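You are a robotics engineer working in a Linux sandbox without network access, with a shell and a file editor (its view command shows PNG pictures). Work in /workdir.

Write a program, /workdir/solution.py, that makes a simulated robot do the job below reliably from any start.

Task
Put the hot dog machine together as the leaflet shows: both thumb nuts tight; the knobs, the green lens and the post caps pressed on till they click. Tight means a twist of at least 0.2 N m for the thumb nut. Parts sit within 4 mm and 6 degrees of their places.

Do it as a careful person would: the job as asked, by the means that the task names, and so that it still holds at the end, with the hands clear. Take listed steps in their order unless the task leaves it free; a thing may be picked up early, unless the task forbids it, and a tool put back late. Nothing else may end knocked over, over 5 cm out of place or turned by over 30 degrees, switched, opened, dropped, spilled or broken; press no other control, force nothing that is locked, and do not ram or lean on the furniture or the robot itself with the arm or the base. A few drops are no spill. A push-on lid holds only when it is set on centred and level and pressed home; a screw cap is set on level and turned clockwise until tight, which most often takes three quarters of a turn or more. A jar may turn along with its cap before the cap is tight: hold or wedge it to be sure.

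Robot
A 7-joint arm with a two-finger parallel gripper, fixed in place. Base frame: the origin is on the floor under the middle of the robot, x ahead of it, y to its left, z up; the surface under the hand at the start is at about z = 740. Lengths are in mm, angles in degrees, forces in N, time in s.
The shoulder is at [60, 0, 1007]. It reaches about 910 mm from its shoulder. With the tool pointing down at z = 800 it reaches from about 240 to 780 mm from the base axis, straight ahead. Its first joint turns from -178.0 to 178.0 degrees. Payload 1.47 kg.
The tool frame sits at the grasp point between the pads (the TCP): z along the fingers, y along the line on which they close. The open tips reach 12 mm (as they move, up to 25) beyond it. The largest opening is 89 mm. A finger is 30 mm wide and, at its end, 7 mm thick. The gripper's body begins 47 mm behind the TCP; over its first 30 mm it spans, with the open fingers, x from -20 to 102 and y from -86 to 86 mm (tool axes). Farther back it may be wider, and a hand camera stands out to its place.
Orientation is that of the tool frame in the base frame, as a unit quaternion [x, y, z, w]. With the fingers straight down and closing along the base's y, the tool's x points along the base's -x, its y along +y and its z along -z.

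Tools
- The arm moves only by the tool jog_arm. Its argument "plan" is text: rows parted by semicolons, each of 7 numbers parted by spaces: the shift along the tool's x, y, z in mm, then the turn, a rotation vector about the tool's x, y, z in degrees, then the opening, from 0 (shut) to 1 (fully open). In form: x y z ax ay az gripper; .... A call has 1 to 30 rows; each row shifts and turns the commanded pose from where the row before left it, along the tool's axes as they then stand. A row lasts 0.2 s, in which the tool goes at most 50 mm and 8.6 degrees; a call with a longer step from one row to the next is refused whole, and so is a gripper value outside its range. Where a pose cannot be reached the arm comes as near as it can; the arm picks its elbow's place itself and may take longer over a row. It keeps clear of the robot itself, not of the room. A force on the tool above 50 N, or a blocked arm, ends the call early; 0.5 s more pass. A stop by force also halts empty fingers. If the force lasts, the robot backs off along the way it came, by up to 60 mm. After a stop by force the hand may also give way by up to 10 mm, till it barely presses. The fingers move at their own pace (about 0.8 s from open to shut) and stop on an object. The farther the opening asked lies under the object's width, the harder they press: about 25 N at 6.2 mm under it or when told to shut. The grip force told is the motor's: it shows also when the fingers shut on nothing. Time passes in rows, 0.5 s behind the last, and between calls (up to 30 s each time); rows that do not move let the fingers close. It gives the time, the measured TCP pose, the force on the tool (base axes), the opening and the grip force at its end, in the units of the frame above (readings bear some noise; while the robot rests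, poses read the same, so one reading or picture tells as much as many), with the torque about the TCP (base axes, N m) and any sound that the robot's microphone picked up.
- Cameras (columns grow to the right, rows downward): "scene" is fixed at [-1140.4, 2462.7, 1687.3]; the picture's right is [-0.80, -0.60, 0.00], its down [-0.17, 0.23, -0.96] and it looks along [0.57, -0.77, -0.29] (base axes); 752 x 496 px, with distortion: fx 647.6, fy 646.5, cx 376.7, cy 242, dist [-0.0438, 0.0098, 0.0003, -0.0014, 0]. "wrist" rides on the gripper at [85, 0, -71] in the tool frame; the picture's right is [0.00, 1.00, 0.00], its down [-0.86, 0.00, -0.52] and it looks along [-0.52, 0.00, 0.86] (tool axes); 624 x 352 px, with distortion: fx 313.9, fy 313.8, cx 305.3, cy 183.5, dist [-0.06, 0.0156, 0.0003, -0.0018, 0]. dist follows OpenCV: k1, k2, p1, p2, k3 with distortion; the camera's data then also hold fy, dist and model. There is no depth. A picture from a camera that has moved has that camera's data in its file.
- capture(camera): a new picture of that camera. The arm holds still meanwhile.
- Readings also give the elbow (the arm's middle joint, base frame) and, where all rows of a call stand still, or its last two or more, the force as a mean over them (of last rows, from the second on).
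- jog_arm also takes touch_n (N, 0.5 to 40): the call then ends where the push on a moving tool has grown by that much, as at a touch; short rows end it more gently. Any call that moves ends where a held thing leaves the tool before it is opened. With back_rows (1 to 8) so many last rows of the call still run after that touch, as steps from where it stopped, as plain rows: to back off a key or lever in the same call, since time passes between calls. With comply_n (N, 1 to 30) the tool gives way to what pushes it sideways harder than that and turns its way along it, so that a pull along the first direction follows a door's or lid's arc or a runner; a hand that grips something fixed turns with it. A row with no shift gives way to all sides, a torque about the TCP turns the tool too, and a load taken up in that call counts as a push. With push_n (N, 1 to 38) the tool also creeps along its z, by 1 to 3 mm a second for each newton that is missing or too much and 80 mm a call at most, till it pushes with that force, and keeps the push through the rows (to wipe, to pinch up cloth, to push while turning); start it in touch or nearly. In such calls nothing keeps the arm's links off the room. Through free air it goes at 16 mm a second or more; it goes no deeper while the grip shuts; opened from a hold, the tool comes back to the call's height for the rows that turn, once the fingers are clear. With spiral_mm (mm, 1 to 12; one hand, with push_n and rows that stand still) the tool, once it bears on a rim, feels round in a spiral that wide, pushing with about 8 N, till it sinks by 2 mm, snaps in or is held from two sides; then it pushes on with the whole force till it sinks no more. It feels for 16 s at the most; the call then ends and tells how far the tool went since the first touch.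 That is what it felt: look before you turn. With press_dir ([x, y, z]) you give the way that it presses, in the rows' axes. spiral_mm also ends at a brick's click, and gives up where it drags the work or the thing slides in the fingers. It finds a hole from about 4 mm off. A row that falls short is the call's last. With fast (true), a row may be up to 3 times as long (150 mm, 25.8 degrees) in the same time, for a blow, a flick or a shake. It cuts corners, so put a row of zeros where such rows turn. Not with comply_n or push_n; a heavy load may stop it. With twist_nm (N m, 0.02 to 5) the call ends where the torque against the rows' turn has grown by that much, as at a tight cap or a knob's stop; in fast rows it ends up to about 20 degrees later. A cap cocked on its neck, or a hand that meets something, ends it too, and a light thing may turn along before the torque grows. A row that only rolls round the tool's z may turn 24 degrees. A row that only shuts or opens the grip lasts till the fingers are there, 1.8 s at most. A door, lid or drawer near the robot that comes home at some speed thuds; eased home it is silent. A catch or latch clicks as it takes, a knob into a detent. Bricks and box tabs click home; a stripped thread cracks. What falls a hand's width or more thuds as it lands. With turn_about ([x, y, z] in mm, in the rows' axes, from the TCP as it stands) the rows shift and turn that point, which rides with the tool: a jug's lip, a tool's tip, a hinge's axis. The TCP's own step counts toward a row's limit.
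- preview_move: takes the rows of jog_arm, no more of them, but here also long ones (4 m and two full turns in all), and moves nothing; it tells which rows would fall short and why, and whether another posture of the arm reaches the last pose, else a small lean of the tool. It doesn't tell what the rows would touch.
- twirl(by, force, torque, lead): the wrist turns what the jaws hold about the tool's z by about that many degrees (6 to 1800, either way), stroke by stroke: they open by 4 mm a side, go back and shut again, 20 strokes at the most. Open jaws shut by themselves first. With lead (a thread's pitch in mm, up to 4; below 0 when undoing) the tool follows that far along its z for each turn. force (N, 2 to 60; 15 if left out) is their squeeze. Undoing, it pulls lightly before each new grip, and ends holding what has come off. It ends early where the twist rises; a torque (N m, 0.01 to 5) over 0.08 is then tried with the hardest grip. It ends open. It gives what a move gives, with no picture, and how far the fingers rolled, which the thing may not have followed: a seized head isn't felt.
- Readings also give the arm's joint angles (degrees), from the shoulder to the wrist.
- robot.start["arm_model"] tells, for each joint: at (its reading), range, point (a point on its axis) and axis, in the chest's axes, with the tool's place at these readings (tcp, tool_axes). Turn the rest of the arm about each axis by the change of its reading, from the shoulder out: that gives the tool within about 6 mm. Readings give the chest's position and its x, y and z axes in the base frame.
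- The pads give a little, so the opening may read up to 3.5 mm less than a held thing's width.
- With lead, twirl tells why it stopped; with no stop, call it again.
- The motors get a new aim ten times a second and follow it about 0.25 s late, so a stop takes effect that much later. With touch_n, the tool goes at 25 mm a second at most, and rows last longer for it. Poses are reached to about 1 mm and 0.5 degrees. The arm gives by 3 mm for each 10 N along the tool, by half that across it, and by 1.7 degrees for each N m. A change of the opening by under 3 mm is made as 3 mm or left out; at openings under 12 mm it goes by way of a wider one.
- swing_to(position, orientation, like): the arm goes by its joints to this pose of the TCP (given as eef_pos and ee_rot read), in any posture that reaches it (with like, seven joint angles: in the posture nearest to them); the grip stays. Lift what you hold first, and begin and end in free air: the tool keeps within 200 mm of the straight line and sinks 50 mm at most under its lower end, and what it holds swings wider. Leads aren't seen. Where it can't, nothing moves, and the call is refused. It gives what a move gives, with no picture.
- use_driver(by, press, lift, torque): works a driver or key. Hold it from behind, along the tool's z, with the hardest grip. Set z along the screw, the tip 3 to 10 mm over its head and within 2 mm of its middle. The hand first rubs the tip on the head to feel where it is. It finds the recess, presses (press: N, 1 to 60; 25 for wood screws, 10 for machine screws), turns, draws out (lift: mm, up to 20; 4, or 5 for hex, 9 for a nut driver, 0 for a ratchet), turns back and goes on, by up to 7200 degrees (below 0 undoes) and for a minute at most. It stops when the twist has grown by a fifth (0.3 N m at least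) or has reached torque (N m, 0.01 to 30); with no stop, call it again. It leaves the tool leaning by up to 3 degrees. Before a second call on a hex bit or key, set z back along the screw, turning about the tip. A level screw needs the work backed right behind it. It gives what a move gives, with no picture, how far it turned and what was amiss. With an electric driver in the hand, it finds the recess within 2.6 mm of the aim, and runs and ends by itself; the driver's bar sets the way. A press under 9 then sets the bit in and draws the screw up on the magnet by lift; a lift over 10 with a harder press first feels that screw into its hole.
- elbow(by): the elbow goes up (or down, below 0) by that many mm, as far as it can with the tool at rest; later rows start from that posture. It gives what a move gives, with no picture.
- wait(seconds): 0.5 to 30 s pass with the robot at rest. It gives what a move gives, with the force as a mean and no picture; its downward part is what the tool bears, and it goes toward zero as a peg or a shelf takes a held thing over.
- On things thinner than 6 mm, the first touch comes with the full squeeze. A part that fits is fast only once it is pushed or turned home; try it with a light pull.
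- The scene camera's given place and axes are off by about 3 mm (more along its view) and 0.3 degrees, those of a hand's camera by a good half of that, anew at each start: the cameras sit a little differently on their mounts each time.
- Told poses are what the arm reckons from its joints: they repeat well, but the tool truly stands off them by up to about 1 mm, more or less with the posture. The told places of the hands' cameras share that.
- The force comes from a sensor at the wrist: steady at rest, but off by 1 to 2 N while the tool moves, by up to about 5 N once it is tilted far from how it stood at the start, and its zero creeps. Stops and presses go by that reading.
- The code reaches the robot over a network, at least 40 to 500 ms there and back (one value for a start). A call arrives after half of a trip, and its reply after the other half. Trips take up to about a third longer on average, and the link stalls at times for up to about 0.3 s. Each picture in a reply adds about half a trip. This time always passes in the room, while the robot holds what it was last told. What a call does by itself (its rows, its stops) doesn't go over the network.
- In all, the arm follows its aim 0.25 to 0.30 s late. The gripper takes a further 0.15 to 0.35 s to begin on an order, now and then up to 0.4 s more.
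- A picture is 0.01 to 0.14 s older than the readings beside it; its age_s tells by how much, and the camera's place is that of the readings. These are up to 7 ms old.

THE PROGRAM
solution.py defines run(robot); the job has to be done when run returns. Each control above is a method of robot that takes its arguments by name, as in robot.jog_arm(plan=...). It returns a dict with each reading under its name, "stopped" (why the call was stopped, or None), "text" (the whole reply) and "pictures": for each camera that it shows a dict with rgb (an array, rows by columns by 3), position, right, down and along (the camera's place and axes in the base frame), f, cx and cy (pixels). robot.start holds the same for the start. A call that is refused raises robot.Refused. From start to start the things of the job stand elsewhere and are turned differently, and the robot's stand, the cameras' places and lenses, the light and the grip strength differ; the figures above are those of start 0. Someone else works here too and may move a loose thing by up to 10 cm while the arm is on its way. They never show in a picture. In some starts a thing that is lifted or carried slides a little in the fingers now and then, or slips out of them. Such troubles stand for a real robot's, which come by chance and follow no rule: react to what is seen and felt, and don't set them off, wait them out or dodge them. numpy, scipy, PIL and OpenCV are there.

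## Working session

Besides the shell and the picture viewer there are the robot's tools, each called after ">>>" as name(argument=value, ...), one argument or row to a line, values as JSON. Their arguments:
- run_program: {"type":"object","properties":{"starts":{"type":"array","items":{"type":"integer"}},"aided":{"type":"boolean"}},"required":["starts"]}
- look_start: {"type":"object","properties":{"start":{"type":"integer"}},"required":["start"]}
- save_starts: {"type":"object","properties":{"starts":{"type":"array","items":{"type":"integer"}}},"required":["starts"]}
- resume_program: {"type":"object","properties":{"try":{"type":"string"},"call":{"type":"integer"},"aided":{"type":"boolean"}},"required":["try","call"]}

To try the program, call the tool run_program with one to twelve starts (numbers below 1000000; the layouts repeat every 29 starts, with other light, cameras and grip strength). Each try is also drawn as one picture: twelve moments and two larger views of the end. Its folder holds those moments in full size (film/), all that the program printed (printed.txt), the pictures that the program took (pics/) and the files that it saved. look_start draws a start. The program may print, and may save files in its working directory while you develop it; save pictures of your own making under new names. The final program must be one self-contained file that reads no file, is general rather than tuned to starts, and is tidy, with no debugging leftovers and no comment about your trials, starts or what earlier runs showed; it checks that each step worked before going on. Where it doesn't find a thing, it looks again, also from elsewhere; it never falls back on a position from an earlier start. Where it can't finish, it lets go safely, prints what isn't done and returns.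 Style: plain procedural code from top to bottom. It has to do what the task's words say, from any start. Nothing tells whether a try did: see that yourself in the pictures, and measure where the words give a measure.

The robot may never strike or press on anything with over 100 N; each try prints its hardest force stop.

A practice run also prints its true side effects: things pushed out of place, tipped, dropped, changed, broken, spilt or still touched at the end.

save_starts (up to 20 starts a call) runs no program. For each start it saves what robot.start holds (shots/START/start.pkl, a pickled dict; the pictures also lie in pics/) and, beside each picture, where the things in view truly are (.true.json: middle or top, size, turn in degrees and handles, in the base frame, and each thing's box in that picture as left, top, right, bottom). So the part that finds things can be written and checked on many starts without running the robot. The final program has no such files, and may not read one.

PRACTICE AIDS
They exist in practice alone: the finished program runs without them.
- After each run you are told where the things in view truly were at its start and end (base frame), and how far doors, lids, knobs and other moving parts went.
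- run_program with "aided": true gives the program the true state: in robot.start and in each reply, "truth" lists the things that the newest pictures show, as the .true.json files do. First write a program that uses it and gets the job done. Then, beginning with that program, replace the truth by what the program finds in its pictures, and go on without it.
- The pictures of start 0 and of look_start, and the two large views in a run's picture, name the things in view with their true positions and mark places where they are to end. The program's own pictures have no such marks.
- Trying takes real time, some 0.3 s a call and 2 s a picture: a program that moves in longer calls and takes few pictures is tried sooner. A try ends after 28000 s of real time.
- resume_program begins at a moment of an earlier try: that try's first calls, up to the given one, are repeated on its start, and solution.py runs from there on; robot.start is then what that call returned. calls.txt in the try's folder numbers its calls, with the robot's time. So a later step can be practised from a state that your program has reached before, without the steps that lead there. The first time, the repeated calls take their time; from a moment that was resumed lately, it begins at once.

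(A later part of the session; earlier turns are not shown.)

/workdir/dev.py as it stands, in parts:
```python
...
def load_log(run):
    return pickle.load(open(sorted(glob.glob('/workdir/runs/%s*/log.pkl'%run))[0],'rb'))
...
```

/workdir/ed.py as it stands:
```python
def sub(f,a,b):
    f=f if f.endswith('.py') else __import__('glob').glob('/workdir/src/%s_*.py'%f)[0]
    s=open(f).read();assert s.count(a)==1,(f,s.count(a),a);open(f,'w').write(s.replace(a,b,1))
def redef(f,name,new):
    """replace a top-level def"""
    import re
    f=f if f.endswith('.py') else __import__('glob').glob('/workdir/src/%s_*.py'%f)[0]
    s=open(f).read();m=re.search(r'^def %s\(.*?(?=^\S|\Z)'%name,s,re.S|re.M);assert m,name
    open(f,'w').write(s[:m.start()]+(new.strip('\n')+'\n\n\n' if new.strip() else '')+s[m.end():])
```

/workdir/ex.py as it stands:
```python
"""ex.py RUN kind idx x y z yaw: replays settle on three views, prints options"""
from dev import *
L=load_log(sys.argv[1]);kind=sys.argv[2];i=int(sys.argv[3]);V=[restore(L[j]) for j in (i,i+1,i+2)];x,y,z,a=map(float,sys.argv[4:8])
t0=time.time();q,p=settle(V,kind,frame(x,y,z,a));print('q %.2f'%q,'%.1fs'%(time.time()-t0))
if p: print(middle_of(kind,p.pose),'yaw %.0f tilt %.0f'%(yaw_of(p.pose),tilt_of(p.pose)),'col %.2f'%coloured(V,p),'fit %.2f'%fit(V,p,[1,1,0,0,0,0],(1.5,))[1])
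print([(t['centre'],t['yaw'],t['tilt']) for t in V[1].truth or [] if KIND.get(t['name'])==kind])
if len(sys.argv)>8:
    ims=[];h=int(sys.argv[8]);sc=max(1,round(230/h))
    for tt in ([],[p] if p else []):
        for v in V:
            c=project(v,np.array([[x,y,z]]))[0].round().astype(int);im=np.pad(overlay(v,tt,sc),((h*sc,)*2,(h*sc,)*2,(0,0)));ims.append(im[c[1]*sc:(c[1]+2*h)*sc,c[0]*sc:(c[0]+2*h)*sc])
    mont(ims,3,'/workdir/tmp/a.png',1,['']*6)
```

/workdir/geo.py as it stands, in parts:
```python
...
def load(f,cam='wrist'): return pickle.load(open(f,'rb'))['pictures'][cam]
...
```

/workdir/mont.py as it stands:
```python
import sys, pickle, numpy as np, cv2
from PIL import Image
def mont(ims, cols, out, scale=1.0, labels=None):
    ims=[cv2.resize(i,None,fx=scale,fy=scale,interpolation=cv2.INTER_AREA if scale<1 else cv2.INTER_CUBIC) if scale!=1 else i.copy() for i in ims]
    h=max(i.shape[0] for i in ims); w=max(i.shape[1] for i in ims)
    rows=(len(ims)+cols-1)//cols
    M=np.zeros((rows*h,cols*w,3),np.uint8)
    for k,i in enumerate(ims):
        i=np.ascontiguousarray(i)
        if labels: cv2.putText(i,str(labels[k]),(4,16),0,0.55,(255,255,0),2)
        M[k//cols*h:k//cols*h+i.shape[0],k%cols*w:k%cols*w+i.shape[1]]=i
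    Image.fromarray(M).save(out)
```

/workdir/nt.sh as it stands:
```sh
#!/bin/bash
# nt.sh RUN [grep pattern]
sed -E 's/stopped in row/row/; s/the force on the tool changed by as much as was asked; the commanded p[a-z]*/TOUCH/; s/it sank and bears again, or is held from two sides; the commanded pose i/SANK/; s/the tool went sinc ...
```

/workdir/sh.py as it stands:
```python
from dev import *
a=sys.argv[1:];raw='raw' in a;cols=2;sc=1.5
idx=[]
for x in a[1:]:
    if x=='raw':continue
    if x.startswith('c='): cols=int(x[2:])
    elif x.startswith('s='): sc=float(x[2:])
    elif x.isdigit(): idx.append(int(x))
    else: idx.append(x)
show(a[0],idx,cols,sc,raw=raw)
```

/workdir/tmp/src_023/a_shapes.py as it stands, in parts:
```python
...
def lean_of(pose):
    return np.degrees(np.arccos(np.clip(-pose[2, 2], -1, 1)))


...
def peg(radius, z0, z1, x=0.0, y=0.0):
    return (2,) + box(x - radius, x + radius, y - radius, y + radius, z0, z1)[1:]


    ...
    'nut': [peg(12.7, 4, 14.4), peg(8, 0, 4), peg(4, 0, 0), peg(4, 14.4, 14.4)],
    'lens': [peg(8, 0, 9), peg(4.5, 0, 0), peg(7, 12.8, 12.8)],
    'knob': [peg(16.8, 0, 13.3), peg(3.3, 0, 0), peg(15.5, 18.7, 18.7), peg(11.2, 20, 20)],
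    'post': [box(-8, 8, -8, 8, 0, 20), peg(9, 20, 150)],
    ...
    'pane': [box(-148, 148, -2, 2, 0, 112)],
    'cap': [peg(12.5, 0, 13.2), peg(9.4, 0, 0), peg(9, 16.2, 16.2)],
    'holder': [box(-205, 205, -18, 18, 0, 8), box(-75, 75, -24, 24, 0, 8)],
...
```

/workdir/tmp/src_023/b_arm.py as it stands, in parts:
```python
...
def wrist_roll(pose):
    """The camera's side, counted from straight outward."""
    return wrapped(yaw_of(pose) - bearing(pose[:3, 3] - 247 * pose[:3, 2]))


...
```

```bash
cd /workdir && cat > rc.sh <<'E'
#!/bin/bash
# rc.sh RUN from to : recovery digest between calls
./nt.sh $1 'DROP|GAVE|MISHAP|examine|==|truth|row [0-9]+: |REACH|groove' 230 | awk -v a=${2:-0} -v b=${3:-99999} '$1>=a && $1<=b' | grep -vE 'forced drop|SANK|twirl' | sed -E 's/cost [0-9.]+ //; s/!! MISHAP /!!/; s/\.0//g; s/^ *([0-9]+) +[0-9]+ /\1 /; s/; the commanded pose is now the measured one?//; s/\.([] ])/\1/g; s/ F \[.*open/ open/; s/examine/ex/' | awk '$2=="truth"{k=$0;sub(/^[0-9]+ /,"",k); if(k==last) next; last=k} {print}' | cut -c1-130
E
chmod +x rc.sh; ./rc.sh 024_start2 1213 | head -60; grep -E "^ *12(1[1-9]|2[0-9]) " runs/024_start2/calls.txt | cut -c1-200 | head -5; ./nt.sh 024_start2 . 200 | awk '$1>=1211 && $1<=1222'
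```

```text
1213  REACH {} open 88.8
1213 !!the arm was stopped on its way tool [ 673 -285 930] open 88.8
1214  REACH {} open 88.8
1215  REACH {} open 88.8
1215 !!the arm was stopped on its way tool [ 672 -282 940] open 88.8
1218  REACH {} open 88.8
1218 !!the arm was stopped on its way tool [ 603 -248 1127] open 88.8
1219  REACH {} open 88.8
1250 ex knob [ 732 -262 750] v322 True [ 731 -263 750] yaw -5 tilt 0 True q0.84
1250 truth [([731, -263, 750], 50, 0)]
1250 == knob at [ 731 -263 740] open 50 roll -14 -9 lean 0 0 fit_part
1260  row 4: the held thing left the tool {} open 0
1260 !!the arm was stopped on its way tool [ 713 -253 855] open 0
1282 ex knob [ 730 -262 750] v330 True [ 730 -262 750] yaw -1 tilt 0 True q0.68
1282 truth [([730, -262, 750], 36, 0)]
1282 == knob at [ 730 -262 740] open 50 roll -9 7 lean 0 0 fit_part
1336 ex knob [338 -74 839] v344 False q0.33
1336 truth [([324, -76, 812], -95, 90)]
1345 ex knob [307 -23 880] v347 False q02
1345 !!no knob was found tool [312 -9 981] open 88.8
1377 ex knob [336 -73 839] v359 False q0.33
1387 ex knob [ 670 -261 757] v362 False q0.29
1396 ex knob [ 167 -293 757] v365 False q0.15
1396 !!no knob was found tool [ 182 -288 858] open 88.8
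1428 ex knob [332 -73 839] v377 False q0.37
1429  REACH {} open 88.8
1429 !!the arm was stopped on its way tool [348 -27 937] open 88.8
1430  REACH {} open 88.8
1431  REACH {} open 88.8
1431 !!the arm was stopped on its way tool [348 -27 946] open 88.8
1432  REACH {} open 88.8
1433  REACH {} open 88.8
1433 !!the arm was stopped on its way tool [348 -27 952] open 88.8
1434  REACH {} open 88.8
1435  REACH {} open 88.8
1435 !!the arm was stopped on its way tool [348 -27 952] open 88.8
1436  REACH {} open 88.8
1437  REACH {} open 88.8
1437 !!the arm was stopped on its way tool [348 -27 952] open 88.8
1438  REACH {} open 88.8
1438 @@ GAVE UP knob
1438 == post at [608 110 748] open 34 roll -94 -115 lean 0 0 fit_part
1450 @@ DROP post step 2/24 [596 123 772]
1463 == post at [ 662 -258 748] open 34 roll 121 -115 lean 0 0 fit_part
1486 fit <lambda> groove v387 [-0 -0.4 0 0 0 -0 ] q0.80
1486 fit <lambda> groove v387 [ 0 0.1 0 0 0 -0 ] q0.45
1486 fit <lambda> groove v387 [ 0 0.3 0 -0 -0 0 ] q0.45
1486 fit <lambda> groove v387 [-0.1 -0 0 0 -0 -0 ] q0.25
1486 groove 0
1486 == post at [609 111 748] open 34 roll -94 123 lean 0 0 fit_part
1494 !!the fingers missed the post tool [609 112 895] open 34
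1504 == post at [ 658 -257 748] open 34 roll 121 123 lean 0 0 fit_part
1509 !!the post is not where it was tool [ 660 -257 955] open 49.9
1519 == post at [607 110 748] open 34 roll 87 -57 lean 2 0 fit_part
1524 !!the post is not where it was tool [599 108 955] open 49.9
1533 == post at [ 658 -257 748] open 34 roll 121 123 lean 0 0 fit_part
1538 !!the post is not where it was tool [ 659 -258 955] open 49.9
1548 == post at [608 109 748] open 34 roll 87 -57 lean 1 0 fit_part
1557 !!the post is not where it was tool [610 113 895] open 34
1566 == post at [ 663 -256 748] open 34 roll -59 -57 lean 1 0 fit_part
1211 3261.8 s capture
1212 3273.2 s jog_arm
1213 3274.3 s jog_arm
1214 3275.1 s jog_arm
1215 3275.9 s jog_arm
1211 3262 examine knob [ 164. -276. 757.] v310 False q0.20
1211 3262 == knob at [ 730. -262. 740.] cost 23.5 open 50 roll 52 -24 lean 0 0 fit_part
1213 3273 . REACH {} F [-0.9, -0.3, -0.1] M [0.01, -0.14, 0.0] open 88.8
1213 3274 !! MISHAP the arm was stopped on its way tool [ 673. -285. 930.] open 88.8
1214 3274 . REACH {} F [-1.0, -0.2, -0.3] M [0.03, -0.17, 0.0] open 88.8
1215 3275 . REACH {} F [-0.5, 0.3, -0.1] M [-0.03, -0.11, 0.01] open 88.8
1215 3276 !! MISHAP the arm was stopped on its way tool [ 672. -282. 940.] open 88.8
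1218 3280 . REACH {} F [-1.0, -0.2, -0.4] M [0.04, -0.17, 0.0] open 88.8
1218 3281 !! MISHAP the arm was stopped on its way tool [ 603. -248. 1127.] open 88.8
1219 3281 . REACH {} F [-0.8, 0.0, -0.2] M [0.01, -0.15, 0.01] open 88.8
```

```bash
cd /workdir && ./rc.sh 024_start6 | grep -v 'False q0.[0-3]' | head -130
```

```text
50 == tray at [ 413 -271 740] open 28 roll 43 -88 lean 0 0 fit_part
60 @@ DROP tray step 19/29 [392 -72 880]
95 !!no tray was found tool [ 267 532 1127] open 88.8
134 ex tray [271 -76 885] v44 False q09
134 !!no tray was found tool [ 251 -98 1098] open 88.8
157 !!no tray was found tool [ 286 437 1128] open 88.8
188 !!no tray was found tool [ 260 83 1090] open 88.8
219 !!no tray was found tool [ 242 -86 1095] open 88.8
242 !!no tray was found tool [ 308 379 1128] open 88.8
243 @@ GAVE UP tray
243 == strip at [293 573 740] open 28 roll 21 -17 lean 0 0 fit_part
253 @@ DROP strip step 14/37 [340 391 795]
276 ex strip [322 467 746] v94 True [322 467 746] yaw 33 tilt 90 False q0.81
276 truth [([322, 467, 746], -69, 90)]
276 == strip at [330 455 746] open 31 roll -134 -38 lean 45 33 do_step
309 ex strip [ 462 -266 754] v102 True [ 462 -266 754] yaw 5 tilt 0 True q0.89
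309 truth [([463, -266, 754], -85, 0)]
309 == strip at [ 462 -266 740] open 28 roll -140 -17 lean 0 0 fit_part
326 == strip at [540 519 740] open 28 roll 140 21 lean 0 0 fit_part
346 == roller at [434 275 764] open 34 roll -36 -87 lean 0 0 fit_part
356 @@ DROP roller step 5/20 [438 204 891]
379 ex roller [441 276 764] v114 True [441 276 764] yaw 0 tilt 0 True q0.85
379 truth [([435, 322, 764], 0, 6), ([441, 276, 764], 0, 79), ([435, 232, 764], 0, 11)]
379 == roller at [441 276 764] open 34 roll -36 93 lean 0 0 fit_part
389 @@ DROP roller step 15/28 [357 133 873]
466 == roller at [434 407 764] open 31 roll -47 -87 lean 0 0 fit_part
486 == roller at [434 321 764] open 34 roll -41 -88 lean 0 10 fit_part
504 == roller at [434 365 764] open 40 roll -44 -88 lean 0 10 fit_part
521 == roller at [434 231 764] open 40 roll -37 -88 lean 10 10 fit_part
579 truth [([198, -6, 782], 35, 88)]
596 !!no roller was found tool [ 230 17 1112] open 88.8
652 !!no roller was found tool [252 318 961] open 88.8
690 ex roller [227 127 752] v208 False q0.41
706 !!no roller was found tool [249 263 961] open 88.8
762 !!no roller was found tool [244 141 961] open 88.8
808 !!no roller was found tool [ 255 4 1005] open 88.8
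865 !!no roller was found tool [ 235 66 1072] open 88.8
895 truth [([472, 16, 835], -86, 11)]
919 !!no roller was found tool [253 258 961] open 88.8
920 @@ GAVE UP roller
920 == cover at [ 433 -418 740] open 58 roll 41 161 lean 0 0 fit_part
932 @@ DROP cover step 21/42 [ 463 -104 880]
955 ex cover [ 480 -112 865] v303 True [ 482 -116 865] yaw 106 tilt 88 False q0.75
955 truth [([481, -116, 865], 94, 89)]
977 ex cover [ 480 -111 865] v309 True [ 481 -116 865] yaw 106 tilt 88 False q0.70
977 truth [([481, -117, 865], 94, 89)]
998 ex cover [ 481 -117 865] v315 True [ 481 -117 864] yaw 106 tilt 87 False q0.71
1024 ex cover [ 482 -118 864] v321 True [ 482 -118 865] yaw 106 tilt 87 False q0.81
1024 truth [([481, -118, 865], 94, 89)]
1047 ex cover [ 482 -118 864] v327 True [ 482 -118 864] yaw 106 tilt 88 False q0.70
1047 truth [([482, -119, 865], 94, 89)]
1072 ex cover [ 480 -113 865] v333 True [ 482 -119 865] yaw 106 tilt 87 False q0.64
1077 @@ GAVE UP cover
1100 ex cover [ 482 -120 864] v339 True [ 482 -120 864] yaw 106 tilt 88 False q0.65
1100 truth [([482, -120, 864], 94, 89)]
1122 ex cover [ 482 -118 846] v345 False q0.45
1122 truth [([482, -121, 864], 94, 89)]
1130 ex cover [255 -32 845] v348 False q05
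1139 ex cover [457 -7 828] v351 False q00
1171 ex cover [ 483 -121 865] v363 True [ 482 -123 863] yaw 107 tilt 89 False q0.66
1171 truth [([482, -122, 864], 94, 89)]
1192 ex cover [ 479 -118 858] v369 False q0.41
1192 truth [([482, -124, 864], 94, 89)]
1233 ex cover [ 541 -242 752] v384 True [ 541 -242 752] yaw 102 tilt 180 False q0.99
1233 truth [([540, -242, 751], -168, 180)]
1233 !!there is no way to grip the cover tool [ 535 -252 920] open 88.8
1250 ex cover [ 541 -242 752] v390 True [ 540 -242 752] yaw 102 tilt 180 False q0.96
1250 !!there is no way to grip the cover tool [ 532 -249 920] open 88.8
1267 ex cover [ 541 -242 752] v396 True [ 540 -242 752] yaw 102 tilt 180 False q0.93
1267 !!there is no way to grip the cover tool [ 530 -245 920] open 88.8
1285 ex cover [ 541 -242 752] v402 True [ 540 -242 752] yaw 102 tilt 180 False q12
1285 !!there is no way to grip the cover tool [ 534 -251 920] open 88.8
1286 @@ GAVE UP cover
1286 == nut at [ 636 -262 740] open 41 roll -6 -5 lean 0 0 fit_part
1298 @@ DROP nut step 9/41 [ 551 -183 871]
1322 ex nut [ 566 -149 747] v410 True [ 566 -149 747] yaw -7 tilt 0 True q0.94
1322 !!there is no way to grip the nut tool [ 575 -134 923] open 88.8
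1343 ex nut [ 566 -149 747] v416 True [ 566 -149 747] yaw -5 tilt 0 True q0.98
1343 !!there is no way to grip the nut tool [ 576 -134 922] open 88.8
1363 ex nut [ 566 -149 747] v422 True [ 566 -149 747] yaw -2 tilt 0 True q0.90
1363 !!there is no way to grip the nut tool [ 568 -131 923] open 88.8
1377 ex nut [ 566 -149 747] v428 True [ 566 -149 747] yaw 0 tilt 0 True q0.92
1377 == nut at [ 566 -149 740] open 30 roll 126 100 lean 52 52 do_step
1410 ex nut [ 413 -271 747] v436 True [ 413 -271 747] yaw 0 tilt 0 True q0.82
1410 == nut at [ 413 -271 740] open 41 roll -7 -65 lean 0 0 fit_part
1420 @@ DROP nut step 24/34 [416 51 867]
1442 ex nut [415 47 858] v444 True [415 47 848] yaw -2 tilt 5 False q0.80
1442 == nut at [416 47 841] open 41 roll 21 -13 lean 5 0 do_step
1456 @@ GAVE UP nut
1456 == nut at [ 363 -276 740] open 41 roll 2 9 lean 0 0 do_step
1489 ex nut [ 463 -267 747] v454 True [ 463 -267 747] yaw 3 tilt 0 True q0.91
1489 == nut at [ 463 -267 740] open 41 roll 21 -36 lean 0 0 fit_part
1522 == lens at [605 409 740] open 32 roll 8 4 lean 0 0 fit_part
1535 @@ DROP lens step 31/47 [292 194 842]
1557 ex lens [292 196 746] v464 True [292 195 746] yaw 2 tilt 0 True q0.83
1557 == lens at [292 195 740] open 32 roll 66 -40 lean 0 0 fit_part
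1568 @@ DROP lens step 7/25 [307 139 863]
1589 ex lens [303 103 805] v472 True [304 103 804] yaw 91 tilt 80 False q0.75
1589 == lens at [304 97 803] open 32 roll 59 63 lean 13 55 do_step
1623 ex lens [ 458 -265 746] v480 True [ 458 -265 746] yaw -0 tilt 0 True q0.68
1623 == lens at [ 458 -265 740] open 32 roll 94 -41 lean 0 0 fit_part
1643 == knob at [ 580 -390 740] open 50 roll 7 4 lean 0 0 fit_part
1655 @@ DROP knob step 26/49 [ 309 -181 841]
1676 ex knob [ 304 -200 750] v490 True [ 305 -200 750] yaw -1 tilt 0 True q0.77
1676 truth [([304, -200, 750], -156, 0)]
1676 == knob at [ 305 -200 740] open 50 roll -66 4 lean 0 0 fit_part
1687 @@ DROP knob step 20/22 [300 52 845]
1708 ex knob [321 21 805] v498 True [321 21 805] yaw 7 tilt 178 False q0.84
1708 truth [([321, 21, 805], 113, 180)]
1708 == knob at [321 21 815] open 50 roll 2 71 lean 21 58 do_step
1716 !!the knob is not where it was tool [319 21 831] open 49.9
1733 ex knob [321 21 805] v506 True [321 21 805] yaw -7 tilt 179 False q0.87
1733 == knob at [321 21 815] open 50 roll 2 96 lean 22 58 do_step
1741 !!the knob is not where it was tool [321 21 834] open 49.9
1759 ex knob [321 21 804] v514 True [321 21 805] yaw 7 tilt 179 False q0.92
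1759 == knob at [321 21 815] open 50 roll 2 71 lean 21 58 do_step
1766 !!the knob is not where it was tool [318 21 831] open 49.9
1784 ex knob [321 21 804] v522 True [321 21 805] yaw -2 tilt 178 False q0.82
1784 == knob at [321 21 815] open 50 roll -6 80 lean 21 58 do_step
1792 !!the knob is not where it was tool [320 22 833] open 49.9
1809 ex knob [321 21 804] v530 True [321 21 806] yaw 1 tilt 178 False q0.84
1809 == knob at [321 21 816] open 44 roll -3 79 lean 20 58 do_step
1817 !!the knob is not where it was tool [327 22 826] open 44
1818 @@ GAVE UP knob
1818 == knob at [320 21 816] open 44 roll -3 35 lean 20 58 do_step
1825 !!the knob is not where it was tool [327 22 826] open 44
1842 ex knob [321 21 804] v540 True [321 21 806] yaw 2 tilt 179 False q0.84
1842 == knob at [321 21 816] open 50 roll -2 37 lean 22 58 do_step
1850 !!the knob is not where it was tool [322 21 833] open 49.9
1867 ex knob [321 21 804] v548 True [321 21 805] yaw 1 tilt 179 False q0.87
```

```bash
cd /workdir && ./rc.sh 024_start7 | grep -v 'False q0.[0-3]' | head -24; echo; ./rc.sh 024_start9 | grep -vE 'False q(0.[0-3]|0[0-9])|REACH' | uniq -f1 | head -75; ./nt.sh 024_start9 'REACH|force|REFUSED' 200 | head -8
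```

```text
49 == tray at [ 410 -386 740] open 28 roll 45 -72 lean 0 0 fit_part
59 @@ DROP tray step 12/25 [ 373 -245 880]
96 !!no tray was found tool [ 298 518 1127] open 88.9
128 !!no tray was found tool [ 281 82 1088] open 88.9
151 !!no tray was found tool [ 249 536 1127] open 88.9
191 !!no tray was found tool [ 280 -90 1092] open 88.9
222 !!no tray was found tool [ 286 105 1094] open 88.9
245 !!no tray was found tool [ 330 364 1128] open 88.9
246 @@ GAVE UP tray
246 == strip at [339 372 740] open 28 roll -44 -2 lean 0 0 fit_part
256 @@ DROP strip step 2/29 [341 357 783]
279 ex strip [347 347 746] v94 True [347 347 746] yaw 6 tilt 90 False q0.83
279 truth [([346, 347, 746], -85, 90)]
279 !!there is no way to grip the strip tool [352 341 906] open 88.5
299 ex strip [347 347 746] v100 True [347 347 746] yaw 6 tilt 90 False q0.85
299 !!there is no way to grip the strip tool [352 340 906] open 88.5
319 ex strip [347 347 746] v106 True [347 347 746] yaw 6 tilt 90 False q0.82
319 !!there is no way to grip the strip tool [354 343 906] open 88.5
337 ex strip [347 347 746] v112 True [347 347 746] yaw 6 tilt 90 False q0.85
337 !!there is no way to grip the strip tool [349 338 907] open 88.5
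357 ex strip [347 347 746] v118 True [347 347 746] yaw 6 tilt 90 False q0.84
357 !!there is no way to grip the strip tool [350 340 906] open 88.5
377 ex strip [347 347 746] v124 True [347 347 746] yaw 6 tilt 90 False q0.87
377 !!there is no way to grip the strip tool [355 345 906] open 88.5

49 == tray at [ 432 -335 740] open 28 roll 42 -78 lean 0 0 fit_part
59 @@ DROP tray step 7/26 [ 449 -261 881]
82 ex tray [ 439 -328 753] v23 True [ 439 -328 753] yaw 3 tilt 0 True q1.15
82 truth [([439, -327, 753], 3, 0)]
82 == tray at [ 439 -328 740] open 28 roll 44 -78 lean 0 0 fit_part
100 == strip at [385 444 740] open 28 roll -42 -8 lean 0 0 fit_part
113 @@ DROP strip step 4/30 [383 400 795]
137 ex strip [384 401 754] v33 True [384 401 754] yaw 10 tilt 0 True q0.79
137 truth [([384, 401, 754], -80, 0)]
137 == strip at [384 401 740] open 28 roll -39 -8 lean 0 0 fit_part
154 == strip at [648 376 740] open 28 roll 49 29 lean 0 0 fit_part
174 == roller at [434 357 764] open 40 roll -44 -75 lean 0 0 fit_part
186 @@ DROP roller step 5/33 [428 296 807]
211 ex roller [419 313 764] v45 True [419 313 764] yaw -0 tilt 0 True q0.79
211 truth [([418, 313, 764], 0, 11), ([435, 271, 764], 0, 6)]
211 == roller at [419 313 764] open 31 roll -41 -75 lean 0 0 fit_part
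221 @@ DROP roller step 11/31 [383 172 882]
243 ex roller [370 124 755] v53 True [372 123 752] yaw 4 tilt 0 True q0.88
243 truth [([371, 123, 752], 4, 61)]
243 !!there is no way to grip the roller tool [371 96 965] open 88.9
260 ex roller [372 125 752] v59 True [371 123 752] yaw 4 tilt 0 True q0.86
260 !!there is no way to grip the roller tool [367 97 962] open 88.9
280 ex roller [371 125 757] v65 True [372 123 752] yaw 4 tilt 0 True q0.77
280 !!there is no way to grip the roller tool [390 104 966] open 88.9
305 ex roller [313 124 764] v74 False q0.42
354 ex roller [371 130 752] v92 False q0.41
378 == roller at [386 566 752] open 40 roll -44 -75 lean 0 0 fit_part
397 == roller at [434 272 764] open 34 roll -36 -78 lean 0 10 fit_part
414 == roller at [434 182 764] open 34 roll -26 -79 lean 0 10 fit_part
432 == roller at [434 226 764] open 40 roll -31 -80 lean 0 10 fit_part
481 ex roller [371 125 752] v121 True [372 123 752] yaw 3 tilt 0 True q0.88
481 !!there is no way to grip the roller tool [378 97 961] open 88.6
500 ex roller [314 123 764] v127 False q0.43
526 ex roller [421 131 764] v136 False q0.49
579 !!no roller was found tool [243 146 973] open 88.6
634 !!no roller was found tool [ 226 10 1112] open 88.6
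665 ex roller [372 123 752] v190 True [371 123 752] yaw 3 tilt 0 True q0.86
665 !!there is no way to grip the roller tool [375 95 961] open 88.6
692 ex roller [304 121 764] v199 False q0.41
749 ex roller [311 121 764] v220 False q0.40
757 !!no roller was found tool [318 100 961] open 88.6
787 ex roller [308 115 752] v235 False q0.45
805 !!no roller was found tool [ 224 12 1111] open 88.6
836 ex roller [371 123 752] v253 True [372 123 752] yaw 4 tilt 0 True q0.90
836 !!there is no way to grip the roller tool [390 102 961] open 88.6
837 @@ GAVE UP roller
837 == cover at [ 380 -469 740] open 58 roll -125 -10 lean 0 0 fit_part
848  row 1: the held thing left the tool {} open 4.3
848 !!the arm was stopped on its way tool [ 379 -464 795] open 4.3
868 ex cover [ 380 -465 749] v261 True [ 380 -463 752] yaw 0 tilt 0 True q0.89
868 truth [([380, -463, 751], -90, 0)]
868 == cover at [ 380 -470 740] open 58 roll -124 -10 lean 0 0 fit_part
886 == cover at [ 308 -597 740] open 58 roll -19 31 lean 0 0 fit_part
907 == nut at [ 451 -636 740] open 41 roll -166 4 lean 8 8 fit_part
919 @@ DROP nut step 5/61 [ 444 -582 772]
945 ex nut [ 466 -611 747] v273 True [ 467 -611 747] yaw 4 tilt 180 False q0.80
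945 truth [([467, -610, 747], 60, 180)]
945 == nut at [ 467 -611 754] open 41 roll -129 66 lean 23 58 do_step
960 !!the arm was stopped on its way tool [ 460 -289 1051] open 33.5
961 == nut at [ 670 -461 740] open 41 roll 155 56 lean 15 15 fit_part
962 !!the arm was stopped on its way tool [ 460 -288 1052] open 33.5
964 !!the arm was stopped on its way tool [ 459 -288 1054] open 33.5
966 !!the arm was stopped on its way tool [ 458 -287 1058] open 33.5
968 !!the arm was stopped on its way tool [ 456 -285 1065] open 33.5
969 @@ GAVE UP nut
970 !!the arm was stopped on its way tool [ 455 -284 1072] open 33.5
972 !!the arm was stopped on its way tool [ 453 -283 1076] open 33.5
974 !!the arm was stopped on its way tool [ 452 -282 1082] open 33.5
976 !!the arm was stopped on its way tool [ 451 -280 1085] open 33.5
978 !!the arm was stopped on its way tool [ 449 -280 1091] open 33.5
980 !!the arm was stopped on its way tool [ 448 -278 1095] open 33.5
982 !!the arm was stopped on its way tool [ 447 -278 1100] open 33.5
983 @@ GAVE UP nut
983 == lens at [562 437 740] open 32 roll 4 4 lean 0 0 fit_part
984 !!the arm was stopped on its way tool [ 462 -262 1101] open 33.5
 42 97 REFUSED swing_to it found no way there; nothing moved [ 38.7 -47.2 -20.5 168.2 -27.1 46.7 36. ] [332. 90. 901.]
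 62 144 !! MISHAP forced drop tool [ 450. -261. 933.] open 0.0
116 248 !! MISHAP forced drop tool [408. 404. 852.] open 0.0
189 415 !! MISHAP forced drop tool [428. 296. 846.] open 0.0
224 484 !! MISHAP forced drop tool [382. 173. 920.] open 0.0
240 548 REFUSED swing_to it found no way there; nothing moved [ 6.7 -60.6 10.4 168.2 19.2 52. -25.4] [325. 98. 959.]
242 553 REFUSED swing_to it found no way there; nothing moved [-21.8 -34.5 33.9 143. 19.7 68. 87.9] [371. 96. 964.]
257 646 REFUSED swing_to it found no way there; nothing moved [ 3.8 -60.3 12.9 168.2 22.9 52.1 -29.8] [327. 98. 956.]
```

```bash
cd /workdir && python3 - <<'E'
import glob,re
n=0;tot=0
for f in sorted(glob.glob('runs/0[12]*/notes.txt')):
    L=open(f).read().split('\n');kind=None;c=0;D=[]
    for i,l in enumerate(L):
        m=re.search(r'== (\w+) at (\[.*?\])',l)
        if m: kind,at=m.groups()
        if re.search(r'\d+ +held ',l): th=int(l.split()[1]);c+=1
        if 'held thing left' in l:
            t=int(l.split()[1]);mm=re.search(r'tool (\[.*?\])',L[i+1]);D.append('%s#%d +%ds row %s %s->%s'%(kind,c,t-th,re.search(r'row (\d+)',l).group(1),at,mm and mm.group(1)))
    tot+=c;n+=len(D)
    if c>3: print(f.split('/')[1],c,re.sub(r'\.| (?= )','',' | '.join(D)))
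print(n,tot)
E
```

```text
014_start1 6 
014_start3 4 
014_start4 15 
015_start4 18 
016_start0 23 cap#23 +0s row 16 [712 56 740]->[457 -21 989]
016_start1 17 
016_start23 9 
016_start24 13 cover#11 +52s row 2 [ 330 -220 740]->[ 319 -220 791]
016_start3 14 strip#1 +33s row 3 [353 569 740]->[377 577 813]
020_start1 19 cover#9 +17s row 4 [ 416 -481 740]->[ 433 -195 882]
020_start24 11 cover#11 +19s row 3 [ 278 -382 740]->[431 40 882]
020_start3 15 strip#3 +0s row 6 [352 497 740]->[361 438 829] | cover#10 +23s row 3 [ 374 -491 740]->[389 152 882] | cover#15 +6s row 5 [ 320 -407 740]->[383 40 906]
021_start0 18 nut#13 +0s row 3 [409 268 847]->[409 253 907] | nut#13 +99s row 2 [407 269 861]->[411 272 893] | nut#14 +0s row 1 [407 269 861]->[412 274 899] | nut#15 +0s row 3 [408 269 847]->[409 252 907] | nut#16 +0s row 3 [406 269 847]->[408 256 908] | nut#16 +99s row 2 [406 269 861]->[413 270 894] | nut#17 +98s row 3 [405 268 861]->[412 271 895] | nut#18 +0s row 10 [405 268 848]->[324 182 891]
021_start1 12 
021_start24 13 
021_start3 16 cover#12 +0s row 1 [ 376 -403 740]->[ 377 -396 800] | cover#13 +0s row 5 [ 376 -400 740]->[ 403 -339 821] | nut#15 +0s row 26 [ 433 -582 740]->[ 379 -244 876]
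022_start0 6 strip#4 +0s row 4 [ 461 -183 740]->[ 451 -205 866]
022_start1 20 
022_start16 20 
022_start24 21 
022_start3 9 
022_start5 12 
023_start0 21 
023_start19 18 nut#11 +0s row 6 [ 680 -411 740]->[ 679 -383 875] | nut#12 +0s row 14 [ 675 -411 740]->[ 664 -227 897] | knob#18 +0s row 30 [ 535 -545 740]->[ 292 -248 895]
023_start23 8 
023_start3 17 nut#12 +7s row 3 [ 797 -246 740]->[ 442 -156 912]
023_start5 27 
023_start8 14 
024_start2 29 tray#2 +0s row 4 [ 401 -311 740]->[ 400 -311 853] | nut#20 +0s row 1 [ 565 -556 740]->[ 561 -547 790] | knob#26 +0s row 4 [ 731 -263 740]->[ 713 -253 855]
024_start6 25 
024_start9 28 cover#12 +0s row 1 [ 380 -469 740]->[ 379 -464 795]
29 509
```

```bash
cd /workdir; python3 - <<'E'
from dev import *
st=pickle.load(open('shots/0/start.pkl','rb'));print([j['range'] for j in st['arm_model']['joints']] if 'joints' in st['arm_model'] else st['arm_model'])
for r,idx in (('024_start2',list(range(307,316))+list(range(375,381))),('024_start9',range(274,284))):
    L=load_log(r)
    for i in idx: l=L[i];print(r[-1],i,l['call'],l['tag'][:22],l['tool'][:3,3].round(),'lean %.0f roll %.0f'%(lean_of(l['tool']),wrist_roll(l['tool'])),np.round(l['joints']))
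E
./nt.sh 024_start9 . 200 | awk '$1>=945 && $1<=966'; ./nt.sh 024_start2 . 200 | awk '$1>=1420 && $1<=1430'; ./nt.sh 024_start9 'REFUSED|REACH' 160 | awk '$1>=984' | grep -A1 -B1 REFUSED | head -8
```

```text
{'at': [-26.91, -1.63, -0.74, 106.58, -0.04, 75.07, 152.35], 'range': [[-175.0, 175.0], [-116.0, 118.0], [-175.0, 175.0], [-3.0, 181.0], [-175.0, 175.0], [-95.0, 178.0], [-175.0, 175.0]], 'point': [[60.0, 0.0, 0.0], [60.0, 0.0, 0.0], [52.6, 3.8, 292.9], [99.0, -20.6, 294.4], [409.9, -183.4, 280.9], [409.9, -183.4, 280.9], [477.2, -218.7, 183.8]], 'axis': [[0.0, 0.0, 1.0], [0.4525, 0.8917, 0.0], [-0.0254, 0.0129, 0.9996], [0.464, 0.8858, 0.0004], [0.8559, -0.4482, -0.258], [0.4639, 0.8859, -0.0003], [-0.0006, -0.0001, -1.0]], 'slides': [False, False, False, False, False, False, False], 'tcp': [477.1, -218.7, 34.0], 'tool_axes': [[-1.0, -0.0003, 0.0006], [-0.0003, 1.0, -0.0001], [-0.0006, -0.0001, -1.0]]}
2 307 1195 look_from/look_at  [ 149. -299.  859.] lean 0 roll 109 [ -70.  -21.   -3.  157.   -2.   44. -108.]
2 308 1198 look_from/look_at  [ 162. -271.  844.] lean 22 roll -10 [-22. -64. -62. 174. -80.  54.  59.]
2 309 1201 look_from/look_at  [ 177. -284.  858.] lean 0 roll -91 [-121.  -36.   55.  156.   37.   53.   62.]
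2 310 1205 look_from/look_at  [ 154. -287.  858.] lean 0 roll 118 [ -9. -48. -63. 156. -49.  62. -80.]
2 311 1208 look_from/look_at  [ 174. -260.  845.] lean 22 roll -25 [-14. -70. -62. 174. -82.  64.  73.]
2 312 1211 look_from/look_at  [ 179. -274.  858.] lean 0 roll -105 [-125.  -44.   60.  157.   45.   59.   70.]
2 313 1223 look_round/look_over_t [ 289.  176. 1138.] lean 16 roll 0 [ 37. -49.   0. 132.   1.  80.  -1.]
2 314 1225 look_round/look_over_t [ 414.  -26. 1138.] lean 16 roll 0 [ -4. -36.  -0. 126.  -0.  74.   0.]
2 315 1227 look_round/look_over_t [ 246. -194. 1138.] lean 16 roll 0 [-20. -55. -13. 133. -15.  85.  17.]
2 375 1417 look_round/look_over_t [ 530.  289. 1128.] lean 28 roll 0 [ 30.  -7.   1. 108.   0.  50.  -0.]
2 376 1419 look_round/look_over_t [ 338.  439. 1127.] lean 28 roll 0 [ 20. -16.  33. 115.  13.  51.  -9.]
2 377 1423 look_from/look_at  [333. -88. 941.] lean 0 roll 108 [ 42. -57. -49. 150. -40.  79. -71.]
2 378 1425 look_from/look_at  [280. -70. 987.] lean 22 roll 24 [  3. -82. -20. 168. -20.  70.   2.]
2 379 1428 look_from/look_at  [342. -61. 941.] lean 0 roll -118 [-56. -45.  38. 151.  28.  70.  93.]
2 380 1443 look_from/look_above p [608. 112. 956.] lean 1 roll -94 [ 32.  19. -23.  96.   7.  66.  89.]
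9 274 942 look_from/look_at  [ 441. -566.  829.] lean 22 roll -5 [-82.  42.  31.  94. -41.  32.  31.]
9 275 945 look_from/look_at  [ 468. -583.  842.] lean 0 roll -98 [-55.  63.   0.  40.   0.  77.  98.]
9 276 948 look_from/look_above n [ 444. -606.  827.] lean 22 roll -127 [-64.  48.   4.  74.  21.  45. 115.]
9 277 952 pick_up/pick_up nut [ 465. -610.  771.] lean 22 roll -128 [-62.  57.   3.  69.  22.  42. 115.]
9 278 1009 look_round/look_over_t [ 291.  168. 1138.] lean 16 roll -0 [ 35. -49.   0. 132.   1.  80.  -1.]
9 279 1011 look_round/look_over_t [ 386.  -34. 1139.] lean 16 roll -0 [ -6. -41.  -0. 128.  -0.  77.   0.]
9 280 1013 look_round/look_over_t [ 307. -275. 1139.] lean 16 roll 0 [-34. -34.  -9. 123.  -7.  74.   6.]
9 281 1017 look_round/look_over_t [ 290. -412. 1128.] lean 28 roll 0 [-26. -26. -28. 123. -18.  53.  14.]
9 282 1019 look_round/look_over_t [ 438. -263. 1128.] lean 28 roll -0 [  0. -28. -28. 124. -20.  54.  15.]
9 283 1021 look_round/look_over_t [ 574.  -80. 1127.] lean 28 roll 0 [-46. -16.  33. 115.  13.  51.  -9.]
945 2513 examine nut [ 466. -611. 747.] v273 True [ 467. -611. 747.] yaw 4 tilt 180 False q0.80
945 2513 truth [([467.0, -610.0, 747.0], 60.0, 180)]
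945 2513 == nut at [ 467. -611. 754.] cost 46.5 open 41 roll -129 66 lean 23 58 do_step
948 2521 fit refit nut v276 [-1.3 -0.3 0. 0. 0. -0. ] q0.95
952 2526 fit refit nut v277 [-0.1 -0.2 0. 0. -0. 0. ] q0.74
954 2529 held 25.6 F [-0.7, -0.8, -0.3]
957 2539 feel_down True [-7.6 -0.3 -1.2 -0. 0.2 -0. ]
960 2542 . REACH {} F [-0.5, -1.1, 0.0] M [0.19, -0.01, -0.01] open 33.5
960 2545 !! MISHAP the arm was stopped on its way tool [ 460. -289. 1051.] open 33.5
961 2545 . REACH {} F [-0.3, -1.0, 0.1] M [0.19, 0.03, 0.0] open 33.5
961 2546 == nut at [ 670. -461. 740.] cost 25.0 open 41 roll 155 56 lean 15 15 fit_part
962 2546 . REACH {} F [-0.4, -0.9, 0.1] M [0.18, 0.0, 0.0] open 33.5
962 2547 !! MISHAP the arm was stopped on its way tool [ 460. -288. 1052.] open 33.5
963 2547 . REACH {} F [-0.2, -0.8, -0.2] M [0.16, 0.04, -0.01] open 33.5
964 2548 . REACH {} F [-0.3, -1.0, 0.0] M [0.19, 0.02, -0.01] open 33.5
964 2549 !! MISHAP the arm was stopped on its way tool [ 459. -288. 1054.] open 33.5
965 2549 . REACH {} F [-0.3, -1.1, -0.4] M [0.19, 0.01, 0.0] open 33.5
966 2550 . REACH {} F [-0.4, -1.0, 0.0] M [0.17, 0.01, -0.01] open 33.5
966 2550 !! MISHAP the arm was stopped on its way tool [ 458. -287. 1058.] open 33.5
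1424 3766 REFUSED swing_to it found no way there; nothing moved [ 2.7 -81.5 -19.7 168.3 -20.2 70.5 1.9] [280. -70. 987.]
1428 3773 examine knob [332. -73. 839.] v377 False q0.37
1428 3773 truth [([324.0, -76.0, 812.0], -95.0, 90)]
1429 3773 . REACH {} F [-0.9, 0.0, -0.4] M [0.01, -0.16, 0.01] open 88.8
1429 3781 !! MISHAP the arm was stopped on its way tool [348. -27. 937.] open 88.8
1430 3781 . REACH {} F [-0.9, 0.1, -0.9] M [0.01, -0.16, 0.0] open 88.8
1005 2583 . REACH {} F [-0.6, -0.8, 0.0] M [0.15, -0.02, 0.01] open 33.5
1066 2716 REFUSED swing_to it found no way there; nothing moved [ 3.5 -68.3 -31.2 179.8 -33.7 46.5 6.2] [314. -59. 893.]
1360 3350 REFUSED swing_to it found no way there; nothing moved [ 15.3 -37.4 9.8 142.6 4. 52.7 5.1] [ 402. 163. 1052.]
1472 3574 REFUSED swing_to it found no way there; nothing moved [ -8.6 -47.4 20.3 146.5 15.2 79.5 -16.1] [ 306. 85. 1005.]
```

```bash
cd /workdir && python3 ex.py 024_start2 knob 283 324 -76 812 0 50 && cp tmp/a.png tmp/a1.png; python3 ex.py 024_start2 nut 121 461 55 841 0 50 && cp tmp/a.png tmp/a2.png; python3 -c "
import cv2,numpy as np
a,b=cv2.imread('tmp/a1.png'),cv2.imread('tmp/a2.png');cv2.imwrite('tmp/a.png',cv2.resize(np.hstack([a,b]),None,fx=.65,fy=.65,interpolation=cv2.INTER_AREA))"
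```

```text
q 0.47 5.9s
[325.15 -75.8  812.59] yaw 43 tilt 86 col 0.84 fit 0.44
[([324.0, -76.0, 812.0], -95.0, 90)]
q 0.62 5.0s
[461.04  54.32 840.93] yaw -165 tilt 108 col 0.92 fit 0.62
[([461.0, 55.0, 841.0], 91.0, 109)]
```

View /workdir/tmp/a.png

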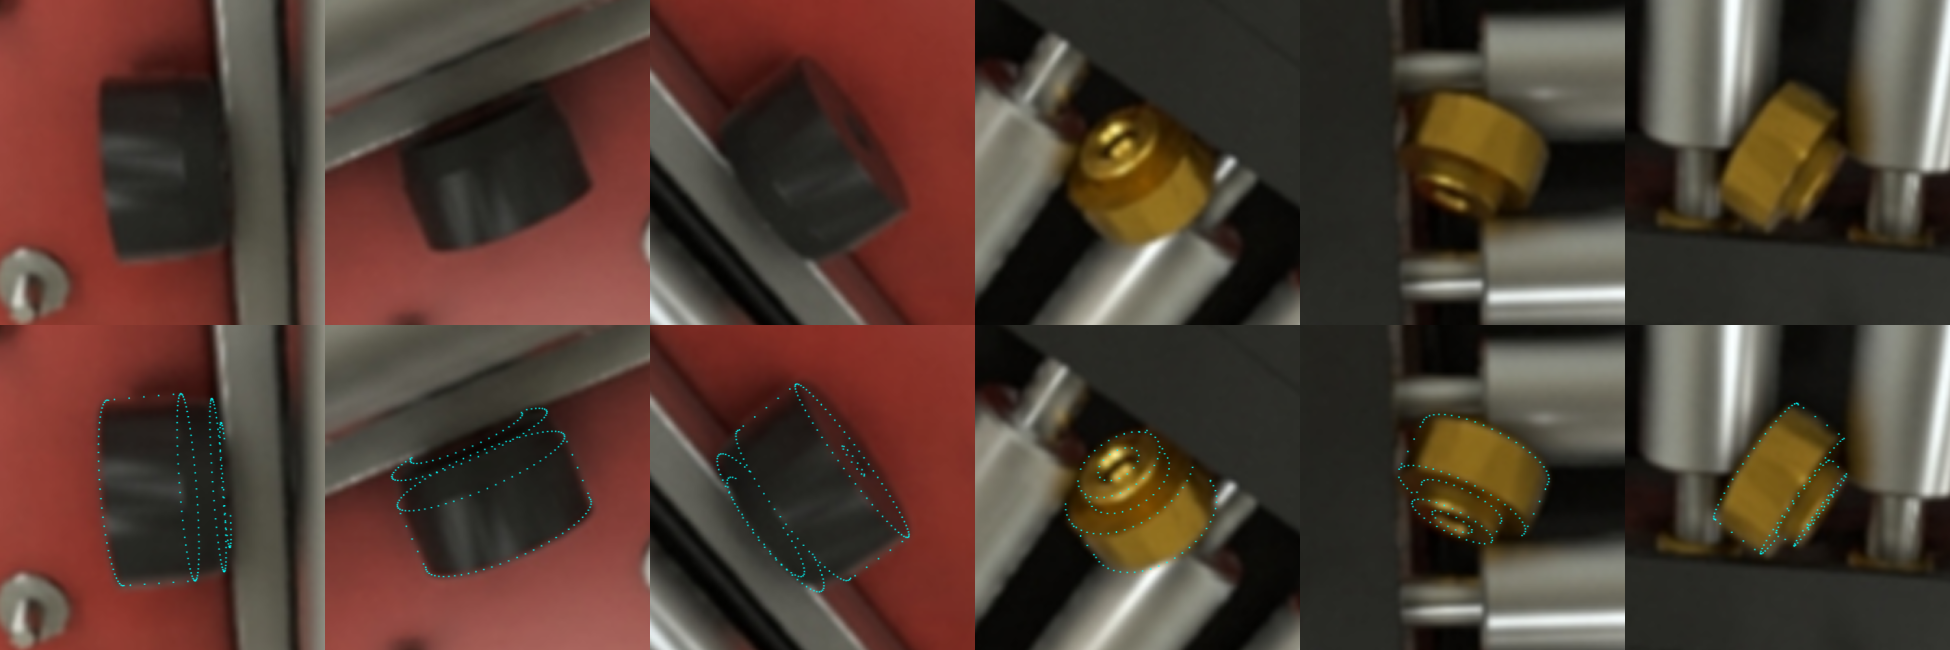

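```bash
cd /workdir && python3 - <<'E'
from ed import *
sub('a',"peg(4.5, 0, 0), peg(7, 12.8, 12.8)]","peg(4.5, 0, 0), peg(7, 5, 12.8)]")
sub('a',"peg(15.5, 18.7, 18.7), peg(11.2, 20, 20)]","peg(15.5, 5, 18.7), peg(11.2, 5, 20)]")
sub('a',"peg(9, 16.2, 16.2)]","peg(9, 5, 16.2)]")
E
export OMP_NUM_THREADS=1
python3 ex.py 024_start2 knob 283 324 -76 812 0; python3 ex.py 024_start6 lens 472 304 103 804 0 32 && cp tmp/a.png tmp/a1.png; python3 ex.py 024_start6 knob 498 321 21 805 0 50 && cp tmp/a.png tmp/a2.png; python3 sh.py 024_start6 501 502 c=2 s=1.5; cp tmp/a.png tmp/a3.png; python3 -c "
import cv2,numpy as np
a,b,c=[cv2.imread('tmp/a%d.png'%i) for i in (1,2,3)];a=cv2.resize(a,(936,624));b=cv2.resize(b,(936,624));cv2.imwrite('tmp/a.png',np.vstack([np.hstack([a,b]),c]))"; ./nt.sh 024_start6 . 200 | awk '$1>=1708 && $1<=1717'
```

```text
q 0.50 5.6s
[325.09 -75.83 812.43] yaw 45 tilt 87 col 0.78 fit 0.50
[([324.0, -76.0, 812.0], -95.0, 90)]
q 0.80 4.3s
[304.09 103.03 803.29] yaw 89 tilt 84 col 0.93 fit 0.78
[]
q 0.86 6.0s
[321.06  21.05 805.21] yaw 5 tilt 178 col 0.88 fit 0.85
[([321.0, 21.0, 805.0], 113.0, 180)]
1708 4905 examine knob [321. 21. 805.] v498 True [321. 21. 805.] yaw 7 tilt 178 False q0.84
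1708 4905 truth [([321.0, 21.0, 805.0], 113.0, 180)]
1708 4905 == knob at [321. 21. 815.] cost 39.3 open 50 roll 2 71 lean 21 58 do_step
1712 4943 fit refit knob v501 [-0.8 0.1 -0. -0. 0. 0. ] q0.85
1716 4948 fit refit knob v502 [ 0. 0. 0. -0. 0. 0.] q0.00
1716 4948 !! MISHAP the knob is not where it was tool [319. 21. 831.] open 49.9
```

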